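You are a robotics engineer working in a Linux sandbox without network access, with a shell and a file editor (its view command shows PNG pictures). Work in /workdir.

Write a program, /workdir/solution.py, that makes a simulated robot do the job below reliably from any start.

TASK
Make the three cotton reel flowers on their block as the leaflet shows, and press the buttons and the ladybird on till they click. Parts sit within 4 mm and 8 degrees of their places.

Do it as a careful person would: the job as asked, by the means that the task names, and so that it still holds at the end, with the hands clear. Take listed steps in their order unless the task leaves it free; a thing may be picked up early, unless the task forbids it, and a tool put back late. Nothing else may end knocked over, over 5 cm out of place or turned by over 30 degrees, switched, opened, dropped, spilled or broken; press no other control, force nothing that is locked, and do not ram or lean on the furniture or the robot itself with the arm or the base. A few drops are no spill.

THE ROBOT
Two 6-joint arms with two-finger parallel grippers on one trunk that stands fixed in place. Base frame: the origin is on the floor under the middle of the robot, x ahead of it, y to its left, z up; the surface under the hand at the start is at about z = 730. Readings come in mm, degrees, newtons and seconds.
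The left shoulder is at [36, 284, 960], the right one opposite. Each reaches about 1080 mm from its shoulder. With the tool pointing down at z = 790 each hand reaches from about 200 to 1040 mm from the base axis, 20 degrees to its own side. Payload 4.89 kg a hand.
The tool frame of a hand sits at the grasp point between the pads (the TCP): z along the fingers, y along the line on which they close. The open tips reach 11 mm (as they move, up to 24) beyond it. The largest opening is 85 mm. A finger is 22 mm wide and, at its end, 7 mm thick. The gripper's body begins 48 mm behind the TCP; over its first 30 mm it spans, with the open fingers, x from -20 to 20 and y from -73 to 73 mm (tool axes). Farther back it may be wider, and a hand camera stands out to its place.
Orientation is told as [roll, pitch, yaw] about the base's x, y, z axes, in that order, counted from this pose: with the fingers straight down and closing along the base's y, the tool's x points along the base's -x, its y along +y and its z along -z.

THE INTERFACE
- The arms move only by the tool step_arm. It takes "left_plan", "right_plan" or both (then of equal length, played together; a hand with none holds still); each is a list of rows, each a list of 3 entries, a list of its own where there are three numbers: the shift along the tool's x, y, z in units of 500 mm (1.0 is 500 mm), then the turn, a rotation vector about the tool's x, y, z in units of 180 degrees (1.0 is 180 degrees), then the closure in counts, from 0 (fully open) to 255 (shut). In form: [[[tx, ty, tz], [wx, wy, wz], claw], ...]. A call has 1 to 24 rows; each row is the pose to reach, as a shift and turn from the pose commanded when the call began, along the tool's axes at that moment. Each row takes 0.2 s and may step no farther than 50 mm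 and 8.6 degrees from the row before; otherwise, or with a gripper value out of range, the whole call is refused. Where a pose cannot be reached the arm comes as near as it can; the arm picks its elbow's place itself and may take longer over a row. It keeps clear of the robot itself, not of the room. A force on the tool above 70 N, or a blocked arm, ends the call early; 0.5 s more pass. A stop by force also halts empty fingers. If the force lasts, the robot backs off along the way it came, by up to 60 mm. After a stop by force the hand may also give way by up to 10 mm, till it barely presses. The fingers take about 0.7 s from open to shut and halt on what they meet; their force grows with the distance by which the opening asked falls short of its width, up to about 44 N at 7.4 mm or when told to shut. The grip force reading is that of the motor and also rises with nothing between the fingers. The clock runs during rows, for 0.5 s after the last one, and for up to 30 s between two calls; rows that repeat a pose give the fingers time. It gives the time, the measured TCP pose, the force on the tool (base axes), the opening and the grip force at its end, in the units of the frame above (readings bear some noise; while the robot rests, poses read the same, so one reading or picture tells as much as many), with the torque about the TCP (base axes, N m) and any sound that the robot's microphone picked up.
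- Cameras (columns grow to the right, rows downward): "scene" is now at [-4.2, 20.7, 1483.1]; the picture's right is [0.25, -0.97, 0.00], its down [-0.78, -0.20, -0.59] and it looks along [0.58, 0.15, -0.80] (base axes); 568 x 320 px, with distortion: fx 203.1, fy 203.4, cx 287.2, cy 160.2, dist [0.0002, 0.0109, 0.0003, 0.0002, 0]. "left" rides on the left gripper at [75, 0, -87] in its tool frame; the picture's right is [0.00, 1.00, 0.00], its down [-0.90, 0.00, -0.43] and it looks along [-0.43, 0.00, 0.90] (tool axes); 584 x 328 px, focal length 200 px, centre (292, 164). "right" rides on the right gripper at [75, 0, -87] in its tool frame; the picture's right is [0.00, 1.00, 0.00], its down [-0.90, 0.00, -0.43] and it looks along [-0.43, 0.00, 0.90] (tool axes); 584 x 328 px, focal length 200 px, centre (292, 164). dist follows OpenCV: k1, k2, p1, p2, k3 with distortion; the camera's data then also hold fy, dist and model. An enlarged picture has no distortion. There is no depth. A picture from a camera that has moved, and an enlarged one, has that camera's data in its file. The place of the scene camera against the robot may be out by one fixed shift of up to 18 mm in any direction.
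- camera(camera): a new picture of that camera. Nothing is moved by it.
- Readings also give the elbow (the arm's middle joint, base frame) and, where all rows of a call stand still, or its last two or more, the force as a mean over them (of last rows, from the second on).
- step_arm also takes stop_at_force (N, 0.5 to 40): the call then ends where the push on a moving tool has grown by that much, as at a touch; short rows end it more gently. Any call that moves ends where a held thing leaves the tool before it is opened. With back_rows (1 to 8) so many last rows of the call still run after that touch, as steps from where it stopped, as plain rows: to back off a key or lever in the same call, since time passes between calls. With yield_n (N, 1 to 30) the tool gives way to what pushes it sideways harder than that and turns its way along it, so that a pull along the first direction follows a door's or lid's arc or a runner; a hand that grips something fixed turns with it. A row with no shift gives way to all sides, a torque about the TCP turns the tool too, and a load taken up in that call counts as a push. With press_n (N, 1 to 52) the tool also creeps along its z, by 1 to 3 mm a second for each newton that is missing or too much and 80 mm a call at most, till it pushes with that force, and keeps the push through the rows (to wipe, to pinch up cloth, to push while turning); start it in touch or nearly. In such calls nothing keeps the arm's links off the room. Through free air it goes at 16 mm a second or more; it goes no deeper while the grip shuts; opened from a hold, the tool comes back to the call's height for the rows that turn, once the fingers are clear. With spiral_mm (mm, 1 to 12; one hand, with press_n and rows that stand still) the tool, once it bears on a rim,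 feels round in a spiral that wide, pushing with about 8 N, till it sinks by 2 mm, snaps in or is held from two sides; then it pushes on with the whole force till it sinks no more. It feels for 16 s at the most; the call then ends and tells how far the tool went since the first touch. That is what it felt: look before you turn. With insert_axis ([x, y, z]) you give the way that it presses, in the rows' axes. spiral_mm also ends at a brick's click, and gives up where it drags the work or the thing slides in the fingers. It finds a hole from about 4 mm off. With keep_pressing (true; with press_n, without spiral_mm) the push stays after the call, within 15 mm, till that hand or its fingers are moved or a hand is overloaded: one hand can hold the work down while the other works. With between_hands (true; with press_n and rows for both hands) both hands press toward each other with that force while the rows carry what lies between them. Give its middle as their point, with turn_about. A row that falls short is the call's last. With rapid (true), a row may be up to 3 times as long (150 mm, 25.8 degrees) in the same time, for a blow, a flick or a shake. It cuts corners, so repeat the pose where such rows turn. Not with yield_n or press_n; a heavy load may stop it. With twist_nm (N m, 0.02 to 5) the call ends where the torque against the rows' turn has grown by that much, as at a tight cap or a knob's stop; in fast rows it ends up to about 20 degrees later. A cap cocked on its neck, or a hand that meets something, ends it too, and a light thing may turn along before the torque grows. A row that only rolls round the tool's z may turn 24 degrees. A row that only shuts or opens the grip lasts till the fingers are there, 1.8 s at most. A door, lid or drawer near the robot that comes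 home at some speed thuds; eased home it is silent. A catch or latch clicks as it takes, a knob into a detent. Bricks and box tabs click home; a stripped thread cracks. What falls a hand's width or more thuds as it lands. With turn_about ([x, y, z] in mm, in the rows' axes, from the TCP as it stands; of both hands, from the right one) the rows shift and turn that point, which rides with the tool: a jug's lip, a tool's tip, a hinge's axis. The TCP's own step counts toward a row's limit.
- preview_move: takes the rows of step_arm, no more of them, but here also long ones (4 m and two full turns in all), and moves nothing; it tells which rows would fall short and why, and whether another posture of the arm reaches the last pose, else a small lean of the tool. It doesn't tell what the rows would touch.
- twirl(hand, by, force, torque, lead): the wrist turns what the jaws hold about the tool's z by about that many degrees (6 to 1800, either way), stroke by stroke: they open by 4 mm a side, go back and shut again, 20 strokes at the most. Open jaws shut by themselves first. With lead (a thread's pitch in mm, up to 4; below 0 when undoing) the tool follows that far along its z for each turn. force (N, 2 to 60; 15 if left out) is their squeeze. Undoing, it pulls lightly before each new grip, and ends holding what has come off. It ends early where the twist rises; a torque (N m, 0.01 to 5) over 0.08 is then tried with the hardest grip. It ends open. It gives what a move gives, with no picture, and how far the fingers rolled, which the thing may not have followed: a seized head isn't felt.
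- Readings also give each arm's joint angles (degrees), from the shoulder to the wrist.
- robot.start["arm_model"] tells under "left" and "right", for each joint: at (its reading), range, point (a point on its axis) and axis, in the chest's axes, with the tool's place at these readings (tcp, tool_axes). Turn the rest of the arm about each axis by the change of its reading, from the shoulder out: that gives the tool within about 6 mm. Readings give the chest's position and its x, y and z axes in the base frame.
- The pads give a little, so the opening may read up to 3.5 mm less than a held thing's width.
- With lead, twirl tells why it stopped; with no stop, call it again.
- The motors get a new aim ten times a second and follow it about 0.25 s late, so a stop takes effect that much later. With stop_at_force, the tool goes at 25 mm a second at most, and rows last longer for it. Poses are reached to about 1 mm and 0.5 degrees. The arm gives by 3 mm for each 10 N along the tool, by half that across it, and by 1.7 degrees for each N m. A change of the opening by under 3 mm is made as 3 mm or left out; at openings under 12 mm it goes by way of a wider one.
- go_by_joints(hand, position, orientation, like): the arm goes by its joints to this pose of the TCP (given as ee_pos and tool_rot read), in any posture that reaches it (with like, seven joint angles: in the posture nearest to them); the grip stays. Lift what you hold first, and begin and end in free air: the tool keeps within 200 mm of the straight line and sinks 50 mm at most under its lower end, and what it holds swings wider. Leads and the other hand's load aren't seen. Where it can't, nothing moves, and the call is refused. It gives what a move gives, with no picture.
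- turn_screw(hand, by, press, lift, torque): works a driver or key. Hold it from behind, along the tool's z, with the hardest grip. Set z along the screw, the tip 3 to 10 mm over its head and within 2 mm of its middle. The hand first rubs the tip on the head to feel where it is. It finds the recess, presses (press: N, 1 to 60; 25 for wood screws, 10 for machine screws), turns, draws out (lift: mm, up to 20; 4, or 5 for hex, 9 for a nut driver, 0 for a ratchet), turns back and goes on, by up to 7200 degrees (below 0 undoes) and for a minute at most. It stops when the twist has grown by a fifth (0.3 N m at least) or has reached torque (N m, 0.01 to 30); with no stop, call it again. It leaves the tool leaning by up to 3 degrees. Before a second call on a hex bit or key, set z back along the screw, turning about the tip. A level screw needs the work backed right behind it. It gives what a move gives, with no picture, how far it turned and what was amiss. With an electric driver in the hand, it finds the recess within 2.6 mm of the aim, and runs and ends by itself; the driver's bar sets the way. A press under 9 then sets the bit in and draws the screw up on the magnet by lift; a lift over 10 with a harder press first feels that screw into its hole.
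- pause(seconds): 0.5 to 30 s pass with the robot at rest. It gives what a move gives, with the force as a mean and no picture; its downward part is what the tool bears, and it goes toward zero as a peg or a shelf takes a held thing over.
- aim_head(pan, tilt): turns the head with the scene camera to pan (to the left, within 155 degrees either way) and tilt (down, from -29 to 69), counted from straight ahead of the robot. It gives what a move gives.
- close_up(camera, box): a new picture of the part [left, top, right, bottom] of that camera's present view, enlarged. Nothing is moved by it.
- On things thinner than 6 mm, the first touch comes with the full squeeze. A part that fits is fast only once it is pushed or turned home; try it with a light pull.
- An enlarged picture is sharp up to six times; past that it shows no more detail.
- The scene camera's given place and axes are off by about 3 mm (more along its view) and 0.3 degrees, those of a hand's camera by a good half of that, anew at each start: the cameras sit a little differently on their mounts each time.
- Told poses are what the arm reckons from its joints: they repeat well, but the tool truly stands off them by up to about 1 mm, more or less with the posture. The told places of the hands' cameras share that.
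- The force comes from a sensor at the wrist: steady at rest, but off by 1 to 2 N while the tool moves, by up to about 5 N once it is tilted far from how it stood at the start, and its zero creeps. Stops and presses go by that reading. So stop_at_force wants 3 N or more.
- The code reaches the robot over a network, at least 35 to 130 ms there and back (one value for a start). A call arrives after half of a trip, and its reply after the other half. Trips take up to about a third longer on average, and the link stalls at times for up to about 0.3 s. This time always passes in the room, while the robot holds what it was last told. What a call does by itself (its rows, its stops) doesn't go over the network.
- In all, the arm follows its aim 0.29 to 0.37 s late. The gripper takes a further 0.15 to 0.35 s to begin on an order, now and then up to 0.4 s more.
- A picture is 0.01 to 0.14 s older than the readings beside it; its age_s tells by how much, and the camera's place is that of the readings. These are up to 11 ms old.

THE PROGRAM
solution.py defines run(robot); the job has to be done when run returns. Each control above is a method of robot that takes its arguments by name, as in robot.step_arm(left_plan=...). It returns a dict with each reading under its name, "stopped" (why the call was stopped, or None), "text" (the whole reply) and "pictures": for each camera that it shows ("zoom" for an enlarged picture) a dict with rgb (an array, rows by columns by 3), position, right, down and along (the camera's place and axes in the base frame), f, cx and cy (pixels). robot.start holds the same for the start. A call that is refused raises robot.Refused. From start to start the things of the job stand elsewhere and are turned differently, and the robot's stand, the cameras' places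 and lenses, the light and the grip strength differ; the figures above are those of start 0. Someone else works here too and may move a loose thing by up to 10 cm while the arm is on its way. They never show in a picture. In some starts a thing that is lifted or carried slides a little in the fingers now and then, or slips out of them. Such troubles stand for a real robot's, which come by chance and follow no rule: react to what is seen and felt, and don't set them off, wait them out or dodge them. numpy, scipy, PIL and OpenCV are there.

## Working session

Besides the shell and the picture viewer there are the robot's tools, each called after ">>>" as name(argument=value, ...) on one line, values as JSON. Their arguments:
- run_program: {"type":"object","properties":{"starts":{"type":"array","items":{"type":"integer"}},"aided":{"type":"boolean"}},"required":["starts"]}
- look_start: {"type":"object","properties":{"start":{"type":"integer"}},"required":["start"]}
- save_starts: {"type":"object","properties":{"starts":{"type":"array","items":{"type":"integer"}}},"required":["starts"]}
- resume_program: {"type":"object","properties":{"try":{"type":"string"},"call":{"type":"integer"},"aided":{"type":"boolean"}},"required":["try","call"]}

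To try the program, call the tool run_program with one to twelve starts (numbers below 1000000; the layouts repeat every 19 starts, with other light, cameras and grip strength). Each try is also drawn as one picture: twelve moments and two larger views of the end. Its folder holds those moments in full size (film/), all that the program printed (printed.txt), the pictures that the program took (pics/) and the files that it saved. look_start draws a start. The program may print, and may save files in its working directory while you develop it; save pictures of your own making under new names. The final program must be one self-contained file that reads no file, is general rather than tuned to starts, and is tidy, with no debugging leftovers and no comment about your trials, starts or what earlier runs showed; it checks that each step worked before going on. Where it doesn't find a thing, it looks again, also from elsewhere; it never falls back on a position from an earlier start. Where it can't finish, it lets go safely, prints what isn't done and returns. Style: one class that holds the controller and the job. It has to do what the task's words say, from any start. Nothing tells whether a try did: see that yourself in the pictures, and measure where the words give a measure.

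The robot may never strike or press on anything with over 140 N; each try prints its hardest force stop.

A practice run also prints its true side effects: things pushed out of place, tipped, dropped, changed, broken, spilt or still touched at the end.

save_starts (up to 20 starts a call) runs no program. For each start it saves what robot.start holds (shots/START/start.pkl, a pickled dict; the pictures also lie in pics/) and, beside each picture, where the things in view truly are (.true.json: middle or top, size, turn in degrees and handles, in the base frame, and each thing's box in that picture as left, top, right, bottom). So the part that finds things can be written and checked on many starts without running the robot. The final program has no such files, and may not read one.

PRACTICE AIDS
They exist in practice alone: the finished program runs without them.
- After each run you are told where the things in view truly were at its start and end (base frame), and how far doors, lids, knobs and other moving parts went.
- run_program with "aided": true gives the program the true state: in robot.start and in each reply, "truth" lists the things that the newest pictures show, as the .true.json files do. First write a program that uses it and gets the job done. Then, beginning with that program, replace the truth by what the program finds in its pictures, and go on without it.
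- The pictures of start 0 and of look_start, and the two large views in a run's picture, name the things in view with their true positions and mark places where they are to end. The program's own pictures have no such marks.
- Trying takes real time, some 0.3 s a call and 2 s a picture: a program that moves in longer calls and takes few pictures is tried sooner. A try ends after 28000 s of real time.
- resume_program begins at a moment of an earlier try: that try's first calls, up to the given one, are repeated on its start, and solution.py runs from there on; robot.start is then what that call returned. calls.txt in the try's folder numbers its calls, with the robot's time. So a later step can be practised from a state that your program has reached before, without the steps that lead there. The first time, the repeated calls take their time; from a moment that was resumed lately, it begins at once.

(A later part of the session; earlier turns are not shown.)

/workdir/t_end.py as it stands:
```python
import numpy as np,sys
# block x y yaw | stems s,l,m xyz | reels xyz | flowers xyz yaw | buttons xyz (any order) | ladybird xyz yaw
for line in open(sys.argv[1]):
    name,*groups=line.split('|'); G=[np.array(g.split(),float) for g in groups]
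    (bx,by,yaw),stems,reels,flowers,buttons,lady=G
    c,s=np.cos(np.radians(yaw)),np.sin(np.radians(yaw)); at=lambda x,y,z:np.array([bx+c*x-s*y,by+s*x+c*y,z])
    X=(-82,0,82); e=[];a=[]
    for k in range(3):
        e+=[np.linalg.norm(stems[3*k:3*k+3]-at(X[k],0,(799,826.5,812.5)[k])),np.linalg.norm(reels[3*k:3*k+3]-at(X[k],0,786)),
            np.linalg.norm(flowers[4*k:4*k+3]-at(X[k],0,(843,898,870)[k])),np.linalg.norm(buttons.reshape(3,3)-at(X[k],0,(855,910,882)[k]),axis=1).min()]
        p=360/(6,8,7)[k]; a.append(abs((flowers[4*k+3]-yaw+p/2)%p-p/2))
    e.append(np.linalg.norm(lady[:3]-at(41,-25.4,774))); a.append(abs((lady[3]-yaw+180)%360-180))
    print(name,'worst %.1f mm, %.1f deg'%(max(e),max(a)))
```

>>> run_program(starts=[112,113,114,115,116,117,118])

```text
start 112: the program ran to its end; ended at 1263 s after 882 calls; force stops 0; side effects: none; picture: runs/048_start112/film.png
truly, at the start (base frame, mm): flower block middle [560.0, 201.0, 751.0], turned -84.0 degrees; short green stem middle [685.0, 422.0, 801.0], turned 90.0 degrees; pink cotton reel middle [545.0, 411.0, 758.0], turned 7.0 degrees; pink tin flower middle [467.0, -189.0, 741.0], turned 175.0 degrees; long green stem middle [685.0, 538.0, 828.0], turned 90.0 degrees; purple cotton reel middle [627.0, 572.0, 758.0], turned -146.0 degrees; purple tin flower middle [607.0, -146.0, 744.0], turned -103.0 degrees; medium green stem middle [685.0, 480.0, 814.0], turned 90.0 degrees; orange cotton reel middle [520.0, 526.0, 758.0], turned -154.0 degrees; orange tin flower middle [590.0, -8.0, 744.0], turned 16.0 degrees; yellow button middle [453.0, 26.0, 740.0], turned -57.0 degrees; yellow button middle [557.0, -72.0, 743.0], turned 100.0 degrees; yellow button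 middle [720.0, -192.0, 735.0], turned -39.0 degrees; wooden ladybird middle [503.0, 27.0, 742.0], turned 150.0 degrees; flower leaflet middle [826.0, 200.0, 863.0], turned -90.0 degrees; stem board middle [590.0, 480.0, 747.0], turned -90.0 degrees
truly, at the end (base frame, mm): flower block middle [560.0, 201.0, 751.0], turned -84.0 degrees; short green stem middle [552.0, 283.0, 799.0], turned 51.0 degrees; pink cotton reel middle [552.0, 283.0, 786.0], turned 20.0 degrees; pink tin flower middle [552.0, 284.0, 843.0], turned 95.0 degrees; long green stem middle [560.0, 201.0, 826.0], turned 82.0 degrees; purple cotton reel middle [560.0, 201.0, 786.0], turned -95.0 degrees; purple tin flower middle [560.0, 201.0, 898.0], turned -83.0 degrees; medium green stem middle [568.0, 120.0, 812.0], turned 64.0 degrees; orange cotton reel middle [568.0, 120.0, 786.0], turned 152.0 degrees; orange tin flower middle [569.0, 121.0, 870.0], turned 17.0 degrees; yellow button middle [560.0, 201.0, 910.0], turned 18.0 degrees; yellow button middle [552.0, 283.0, 855.0], turned 136.0 degrees; yellow button middle [568.0, 121.0, 882.0], turned 63.0 degrees; wooden ladybird middle [539.0, 158.0, 774.0], turned -84.0 degrees
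orange flower: it has been moved
All three flowers and the ladybird are in place.

start 113: the program ran to its end; ended at 1160 s after 859 calls; force stops 0; side effects: none; picture: runs/048_start113/film.png
truly, at the start (base frame, mm): flower block middle [436.0, 71.0, 751.0], turned 47.0 degrees; short green stem middle [535.0, 272.0, 801.0], turned 90.0 degrees; pink cotton reel middle [385.0, 343.0, 758.0], turned -166.0 degrees; pink tin flower middle [468.0, -299.0, 744.0], turned 98.0 degrees; long green stem middle [535.0, 388.0, 828.0], turned 90.0 degrees; purple cotton reel middle [307.0, 287.0, 758.0], turned -113.0 degrees; purple tin flower middle [631.0, -220.0, 736.0], turned 28.0 degrees; medium green stem middle [535.0, 330.0, 814.0], turned 90.0 degrees; orange cotton reel middle [329.0, 475.0, 750.0], turned 118.0 degrees; orange tin flower middle [525.0, -181.0, 744.0], turned 90.0 degrees; yellow button middle [385.0, -116.0, 735.0], turned 4.0 degrees; yellow button middle [541.0, -327.0, 743.0], turned -81.0 degrees; yellow button middle [310.0, -287.0, 743.0], turned 125.0 degrees; wooden ladybird middle [348.0, -188.0, 745.0], turned 17.0 degrees; flower leaflet middle [676.0, 50.0, 863.0], turned -90.0 degrees; stem board middle [440.0, 330.0, 747.0], turned -90.0 degrees
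truly, at the end (base frame, mm): flower block middle [436.0, 71.0, 751.0], turned 47.0 degrees; short green stem middle [380.0, 11.0, 799.0], turned 79.0 degrees; pink cotton reel middle [380.0, 11.0, 786.0], turned 145.0 degrees; pink tin flower middle [380.0, 10.0, 843.0], turned 169.0 degrees; long green stem middle [436.0, 71.0, 826.0], turned 77.0 degrees; purple cotton reel middle [436.0, 71.0, 786.0], turned 175.0 degrees; purple tin flower middle [436.0, 71.0, 898.0], turned 48.0 degrees; medium green stem middle [492.0, 131.0, 812.0], turned 76.0 degrees; orange cotton reel middle [492.0, 130.0, 786.0], turned -146.0 degrees; orange tin flower middle [492.0, 131.0, 870.0], turned 98.0 degrees; yellow button middle [436.0, 71.0, 910.0], turned -43.0 degrees; yellow button middle [380.0, 11.0, 855.0], turned -31.0 degrees; yellow button middle [492.0, 131.0, 882.0], turned 171.0 degrees; wooden ladybird middle [482.0, 83.0, 774.0], turned 46.0 degrees
purple flower: it has been moved
All three flowers and the ladybird are in place.

start 114: the program ran to its end; ended at 1153 s after 832 calls; force stops 0; side effects: none; picture: runs/048_start114/film.png
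truly, at the start (base frame, mm): flower block middle [452.0, 192.0, 751.0], turned 37.0 degrees; short green stem middle [584.0, 422.0, 801.0], turned 90.0 degrees; pink tin flower middle [688.0, -97.0, 736.0], turned -139.0 degrees; long green stem middle [585.0, 538.0, 828.0], turned 90.0 degrees; purple cotton reel middle [362.0, 501.0, 758.0], turned -24.0 degrees; purple tin flower middle [432.0, -168.0, 744.0], turned -97.0 degrees; medium green stem middle [585.0, 480.0, 814.0], turned 90.0 degrees; orange cotton reel middle [521.0, 444.0, 758.0], turned 92.0 degrees; orange tin flower middle [551.0, -23.0, 744.0], turned -15.0 degrees; yellow button middle [373.0, 15.0, 743.0], turned -180.0 degrees; yellow button middle [689.0, -194.0, 735.0], turned 102.0 degrees; yellow button middle [584.0, -195.0, 735.0], turned 44.0 degrees; wooden ladybird middle [474.0, 15.0, 745.0], turned 38.0 degrees; flower leaflet middle [726.0, 200.0, 863.0], turned -90.0 degrees; stem board middle [489.0, 480.0, 747.0], turned -90.0 degrees
truly, at the end (base frame, mm): flower block middle [452.0, 191.0, 751.0], turned 37.0 degrees; short green stem middle [386.0, 142.0, 799.0], turned 12.0 degrees; pink cotton reel middle [386.0, 141.0, 786.0], turned 65.0 degrees; pink tin flower middle [386.0, 141.0, 843.0], turned -83.0 degrees; long green stem middle [452.0, 191.0, 826.0], turned 25.0 degrees; purple cotton reel middle [453.0, 191.0, 786.0], turned -92.0 degrees; purple tin flower middle [452.0, 190.0, 898.0], turned -53.0 degrees; medium green stem middle [518.0, 239.0, 812.0], turned 48.0 degrees; orange cotton reel middle [518.0, 240.0, 786.0], turned -69.0 degrees; orange tin flower middle [519.0, 239.0, 870.0], turned -15.0 degrees; yellow button middle [386.0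, 142.0, 855.0], turned -161.0 degrees; yellow button middle [518.0, 239.0, 882.0], turned 146.0 degrees; yellow button middle [452.0, 191.0, 910.0], turned -4.0 degrees; wooden ladybird middle [500.0, 195.0, 774.0], turned 38.0 degrees
All three flowers and the ladybird are in place.

start 115: the program ran to its end; ended at 1119 s after 852 calls; force stops 0; side effects: none; picture: runs/048_start115/film.png
truly, at the start (base frame, mm): flower block middle [465.0, 153.0, 751.0], turned -98.0 degrees; short green stem middle [571.0, 366.0, 801.0], turned 91.0 degrees; pink cotton reel middle [518.0, 442.0, 758.0], turned 85.0 degrees; pink tin flower middle [635.0, -229.0, 742.0], turned -8.0 degrees; long green stem middle [568.0, 482.0, 828.0], turned 91.0 degrees; purple cotton reel middle [505.0, 493.0, 758.0], turned 76.0 degrees; purple tin flower middle [507.0, -245.0, 742.0], turned -148.0 degrees; medium green stem middle [570.0, 424.0, 814.0], turned 91.0 degrees; orange cotton reel middle [354.0, 391.0, 758.0], turned -158.0 degrees; orange tin flower middle [563.0, -53.0, 744.0], turned -110.0 degrees; yellow button middle [367.0, -73.0, 743.0], turned 59.0 degrees; yellow button middle [611.0, -115.0, 743.0], turned -97.0 degrees; yellow button middle [560.0, -123.0, 743.0], turned -130.0 degrees; wooden ladybird middle [432.0, -32.0, 743.0], turned 61.0 degrees; flower leaflet middle [717.0, 147.0, 863.0], turned -89.0 degrees; stem board middle [474.0, 422.0, 747.0], turned -89.0 degrees
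truly, at the end (base frame, mm): flower block middle [465.0, 153.0, 751.0], turned -98.0 degrees; short green stem middle [477.0, 234.0, 799.0], turned 39.0 degrees; pink cotton reel middle [477.0, 234.0, 786.0], turned -122.0 degrees; pink tin flower middle [477.0, 235.0, 843.0], turned 22.0 degrees; long green stem middle [465.0, 153.0, 826.0], turned 68.0 degrees; purple cotton reel middle [465.0, 153.0, 786.0], turned -103.0 degrees; purple tin flower middle [465.0, 153.0, 898.0], turned -9.0 degrees; medium green stem middle [453.0, 72.0, 812.0], turned 68.0 degrees; orange cotton reel middle [453.0, 72.0, 786.0], turned 114.0 degrees; orange tin flower middle [454.0, 70.0, 870.0], turned -98.0 degrees; yellow button middle [454.0, 71.0, 882.0], turned 63.0 degrees; yellow button middle [477.0, 235.0, 855.0], turned -66.0 degrees; yellow button middle [465.0, 153.0, 910.0], turned -98.0 degrees; wooden ladybird middle [434.0, 116.0, 774.0], turned -99.0 degrees
All three flowers and the ladybird are in place.

start 116: the program ran to its end; ended at 1163 s after 872 calls; force stops 0; side effects: none; picture: runs/048_start116/film.png
truly, at the start (base frame, mm): flower block middle [508.0, 80.0, 751.0], turned 33.0 degrees; short green stem middle [635.0, 322.0, 801.0], turned 90.0 degrees; pink cotton reel middle [553.0, 401.0, 758.0], turned -46.0 degrees; pink tin flower middle [656.0, -293.0, 740.0], turned 178.0 degrees; long green stem middle [635.0, 438.0, 828.0], turned 90.0 degrees; purple cotton reel middle [561.0, 526.0, 750.0], turned 171.0 degrees; purple tin flower middle [507.0, -265.0, 744.0], turned 62.0 degrees; medium green stem middle [635.0, 380.0, 814.0], turned 90.0 degrees; orange cotton reel middle [530.0, 456.0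, 758.0], turned 100.0 degrees; orange tin flower middle [625.0, -131.0, 744.0], turned 90.0 degrees; yellow button middle [385.0, -74.0, 735.0], turned -80.0 degrees; yellow button middle [470.0, -142.0, 743.0], turned -147.0 degrees; yellow button middle [721.0, -179.0, 735.0], turned -68.0 degrees; wooden ladybird middle [465.0, -75.0, 743.0], turned -169.0 degrees; flower leaflet middle [776.0, 100.0, 863.0], turned -90.0 degrees; petal board middle [540.0, -180.0, 734.0], turned -90.0 degrees
truly, at the end (base frame, mm): flower block middle [508.0, 80.0, 751.0], turned 33.0 degrees; short green stem middle [439.0, 35.0, 799.0], turned 18.0 degrees; pink cotton reel middle [439.0, 35.0, 786.0], turned -14.0 degrees; pink tin flower middle [439.0, 35.0, 843.0], turned -27.0 degrees; long green stem middle [507.0, 80.0, 826.0], turned 78.0 degrees; purple cotton reel middle [507.0, 80.0, 786.0], turned 65.0 degrees; purple tin flower middle [507.0, 80.0, 898.0], turned 79.0 degrees; medium green stem middle [576.0, 125.0, 812.0], turned 79.0 degrees; orange cotton reel middle [576.0, 125.0, 786.0], turned 84.0 degrees; orange tin flower middle [576.0, 126.0, 870.0], turned 137.0 degrees; yellow button middle [439.0, 35.0, 855.0], turned -9.0 degrees; yellow button middle [507.0, 81.0, 910.0], turned -128.0 degrees; yellow button middle [577.0, 125.0, 882.0], turned -72.0 degrees; wooden ladybird middle [556.0, 81.0, 774.0], turned 36.0 degrees
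purple reel: it slipped out of the fingers
All three flowers and the ladybird are in place.

start 117: the program ran to its end; ended at 1206 s after 862 calls; force stops 0; side effects: none; picture: runs/048_start117/film.png
truly, at the start (base frame, mm): flower block middle [556.0, 203.0, 751.0], turned 104.0 degrees; short green stem middle [635.0, 422.0, 801.0], turned 90.0 degrees; pink cotton reel middle [551.0, 616.0, 745.0], turned 168.0 degrees; pink tin flower middle [591.0, -184.0, 743.0], turned 5.0 degrees; long green stem middle [635.0, 538.0, 828.0], turned 90.0 degrees; purple cotton reel middle [407.0, 534.0, 758.0], turned 49.0 degrees; purple tin flower middle [449.0, -76.0, 744.0], turned 31.0 degrees; medium green stem middle [635.0, 480.0, 814.0], turned 90.0 degrees; orange tin flower middle [561.0, -34.0, 744.0], turned -113.0 degrees; yellow button middle [451.0, 12.0, 743.0], turned -67.0 degrees; yellow button middle [633.0, -58.0, 743.0], turned -168.0 degrees; yellow button middle [424.0, -185.0, 741.0], turned 93.0 degrees; wooden ladybird middle [634.0, 27.0, 743.0], turned 85.0 degrees; flower leaflet middle [776.0, 200.0, 863.0], turned -90.0 degrees; stem board middle [540.0, 480.0, 747.0], turned -90.0 degrees; petal board middle [540.0, -80.0, 734.0], turned -90.0 degrees
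truly, at the end (base frame, mm): flower block middle [556.0, 203.0, 751.0], turned 104.0 degrees; short green stem middle [577.0, 124.0, 799.0], turned 28.0 degrees; pink cotton reel middle [577.0, 124.0, 786.0], turned 26.0 degrees; pink tin flower middle [578.0, 123.0, 843.0], turned 103.0 degrees; long green stem middle [557.0, 203.0, 826.0], turned 60.0 degrees; purple cotton reel middle [556.0, 203.0, 786.0], turned 136.0 degrees; purple tin flower middle [558.0, 204.0, 898.0], turned 61.0 degrees; medium green stem middle [536.0, 283.0, 812.0], turned 59.0 degrees; orange cotton reel middle [536.0, 282.0, 786.0], turned 58.0 degrees; orange tin flower middle [537.0, 282.0, 870.0], turned -50.0 degrees; yellow button middle [578.0, 124.0, 855.0], turned -78.0 degrees; yellow button middle [536.0, 283.0, 882.0], turned -173.0 degrees; yellow button middle [558.0, 204.0, 910.0], turned -131.0 degrees; wooden ladybird middle [571.0, 249.0, 774.0], turned 108.0 degrees
pink flower: it slipped out of the fingers
All three flowers and the ladybird are in place.

start 118: the program ran to its end; ended at 1442 s after 1013 calls; force stops 0; side effects: none; picture: runs/048_start118/film.png
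truly, at the start (base frame, mm): flower block middle [407.0, 110.0, 751.0], turned 130.0 degrees; short green stem middle [535.0, 322.0, 801.0], turned 90.0 degrees; pink cotton reel middle [426.0, 523.0, 750.0], turned 44.0 degrees; pink tin flower middle [588.0, -171.0, 742.0], turned -46.0 degrees; long green stem middle [535.0, 438.0, 828.0], turned 90.0 degrees; purple cotton reel middle [326.0, 497.0, 754.0], turned -55.0 degrees; purple tin flower middle [569.0, -276.0, 744.0], turned 63.0 degrees; medium green stem middle [535.0, 380.0, 814.0], turned 90.0 degrees; orange cotton reel middle [326.0, 435.0, 758.0], turned -119.0 degrees; orange tin flower middle [313.0, -107.0, 744.0], turned 51.0 degrees; yellow button middle [419.0, -75.0, 741.0], turned 168.0 degrees; yellow button middle [385.0, -165.0, 743.0], turned -80.0 degrees; yellow button middle [425.0, -294.0, 735.0], turned -90.0 degrees; wooden ladybird middle [470.0, -74.0, 743.0], turned -128.0 degrees; flower leaflet middle [676.0, 100.0, 863.0], turned -90.0 degrees; petal board middle [440.0, -180.0, 734.0], turned -90.0 degrees
truly, at the end (base frame, mm): flower block middle [407.0, 110.0, 751.0], turned 130.0 degrees; short green stem middle [460.0, 47.0, 799.0], turned 9.0 degrees; pink cotton reel middle [459.0, 47.0, 786.0], turned 37.0 degrees; pink tin flower middle [461.0, 47.0, 843.0], turned 10.0 degrees; long green stem middle [408.0, 110.0, 826.0], turned 26.0 degrees; purple cotton reel middle [408.0, 110.0, 786.0], turned 3.0 degrees; purple tin flower middle [407.0, 111.0, 898.0], turned 85.0 degrees; medium green stem middle [354.0, 174.0, 812.0], turned 23.0 degrees; orange cotton reel middle [355.0, 174.0, 786.0], turned -84.0 degrees; orange tin flower middle [354.0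, 175.0, 870.0], turned 74.0 degrees; yellow button middle [408.0, 110.0, 910.0], turned 114.0 degrees; yellow button middle [460.0, 47.0, 855.0], turned -106.0 degrees; yellow button middle [354.0, 174.0, 882.0], turned 38.0 degrees; wooden ladybird middle [400.0, 158.0, 774.0], turned 130.0 degrees
orange flower: it slipped out of the fingers
All three flowers and the ladybird are in place.
```

```bash
cd /workdir && cat > exp/e048.txt <<'EOF'
112|560 201 -84|552 283 799 560 201 826 568 120 812|552 283 786 560 201 786 568 120 786|552 284 843 95 560 201 898 -83 569 121 870 17|560 201 910 552 283 855 568 121 882|539 158 774 -84
113|436 71 47|380 11 799 436 71 826 492 131 812|380 11 786 436 71 786 492 130 786|380 10 843 169 436 71 898 48 492 131 870 98|436 71 910 380 11 855 492 131 882|482 83 774 46
114|452 191 37|386 142 799 452 191 826 518 239 812|386 141 786 453 191 786 518 240 786|386 141 843 -83 452 190 898 -53 519 239 870 -15|386 142 855 518 239 882 452 191 910|500 195 774 38
115|465 153 -98|477 234 799 465 153 826 453 72 812|477 234 786 465 153 786 453 72 786|477 235 843 22 465 153 898 -9 454 70 870 -98|454 71 882 477 235 855 465 153 910|434 116 774 -99
116|508 80 33|439 35 799 507 80 826 576 125 812|439 35 786 507 80 786 576 125 786|439 35 843 -27 507 80 898 79 576 126 870 137|439 35 855 507 81 910 577 125 882|556 81 774 36
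117|556 203 104|577 124 799 557 203 826 536 283 812|577 124 786 556 203 786 536 282 786|578 123 843 103 558 204 898 61 537 282 870 -50|578 124 855 536 283 882 558 204 910|571 249 774 108
118|407 110 130|460 47 799 408 110 826 354 174 812|459 47 786 408 110 786 355 174 786|461 47 843 10 407 111 898 85 354 175 870 74|408 110 910 460 47 855 354 174 882|400 158 774 130
EOF
python3 t_end.py exp/e048.txt; for d in runs/047_start1* runs/048_start1*; do echo "== $d: $(tr '\n' ';' < $d/printed.txt)"; done; md5sum solution.py
```

```text
112 worst 1.7 mm, 1.9 deg
113 worst 1.0 mm, 2.0 deg
114 worst 2.0 mm, 1.0 deg
115 worst 1.8 mm, 1.0 deg
116 worst 1.5 mm, 3.0 deg
117 worst 2.2 mm, 4.0 deg
118 worst 2.2 mm, 4.6 deg
== runs/047_start100: All three flowers and the ladybird are in place.;
== runs/047_start101: All three flowers and the ladybird are in place.;
== runs/047_start102: orange flower: the fingers did not close on it;All three flowers and the ladybird are in place.;
== runs/047_start103: All three flowers and the ladybird are in place.;
== runs/047_start104: All three flowers and the ladybird are in place.;
== runs/047_start105: All three flowers and the ladybird are in place.;
== runs/047_start106: All three flowers and the ladybird are in place.;
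== runs/047_start107: orange flower: it has been moved;All three flowers and the ladybird are in place.;
== runs/047_start108: button on the orange flower: it has been moved;All three flowers and the ladybird are in place.;
== runs/047_start109: orange flower: it slipped out of the fingers;All three flowers and the ladybird are in place.;
== runs/047_start110: button on the purple flower: it slipped out of the fingers;All three flowers and the ladybird are in place.;
== runs/047_start111: orange reel: it slipped out of the fingers;purple flower: it slipped out of the fingers;All three flowers and the ladybird are in place.;
== runs/048_start112: orange flower: it has been moved;All three flowers and the ladybird are in place.;
== runs/048_start113: purple flower: it has been moved;All three flowers and the ladybird are in place.;
== runs/048_start114: All three flowers and the ladybird are in place.;
== runs/048_start115: All three flowers and the ladybird are in place.;
== runs/048_start116: purple reel: it slipped out of the fingers;All three flowers and the ladybird are in place.;
== runs/048_start117: pink flower: it slipped out of the fingers;All three flowers and the ladybird are in place.;
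== runs/048_start118: orange flower: it slipped out of the fingers;All three flowers and the ladybird are in place.;
832efa23cb82f5ea4224d417f577037d  solution.py
```

View /workdir/runs/048_start118/film.png

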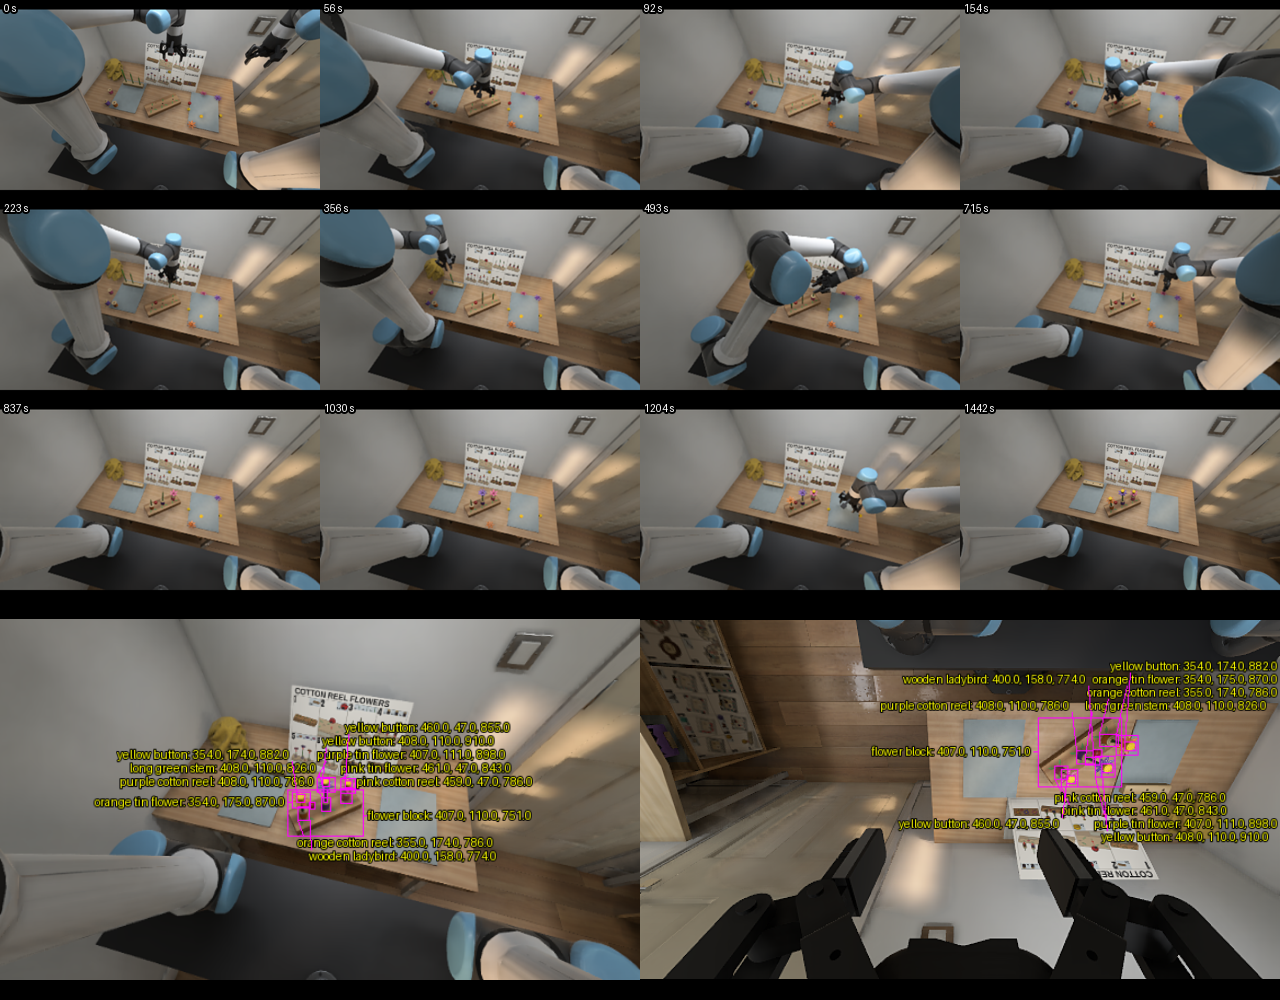

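View /workdir/runs/048_start117/film.png

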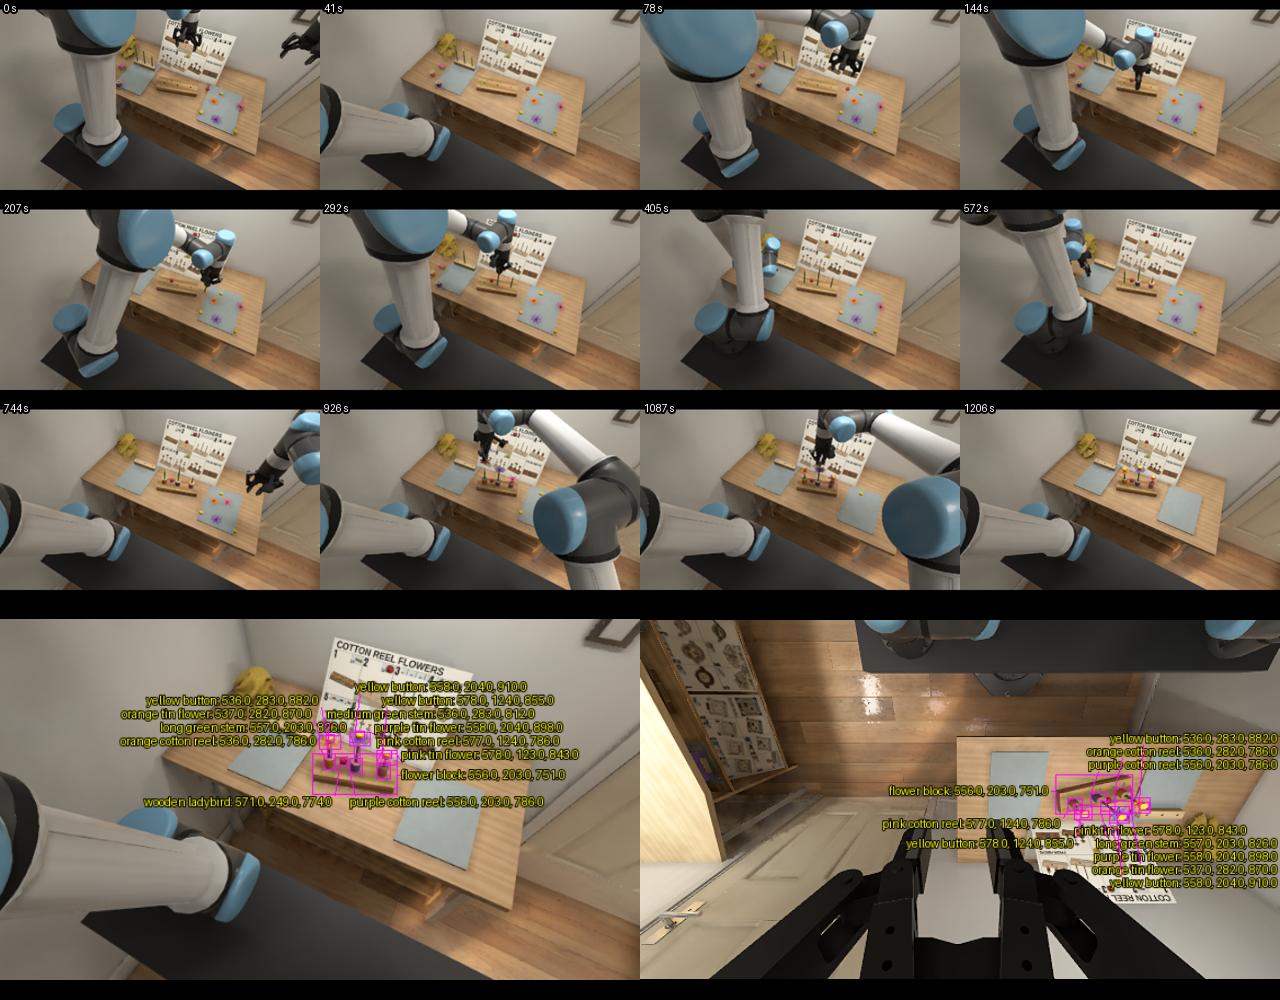

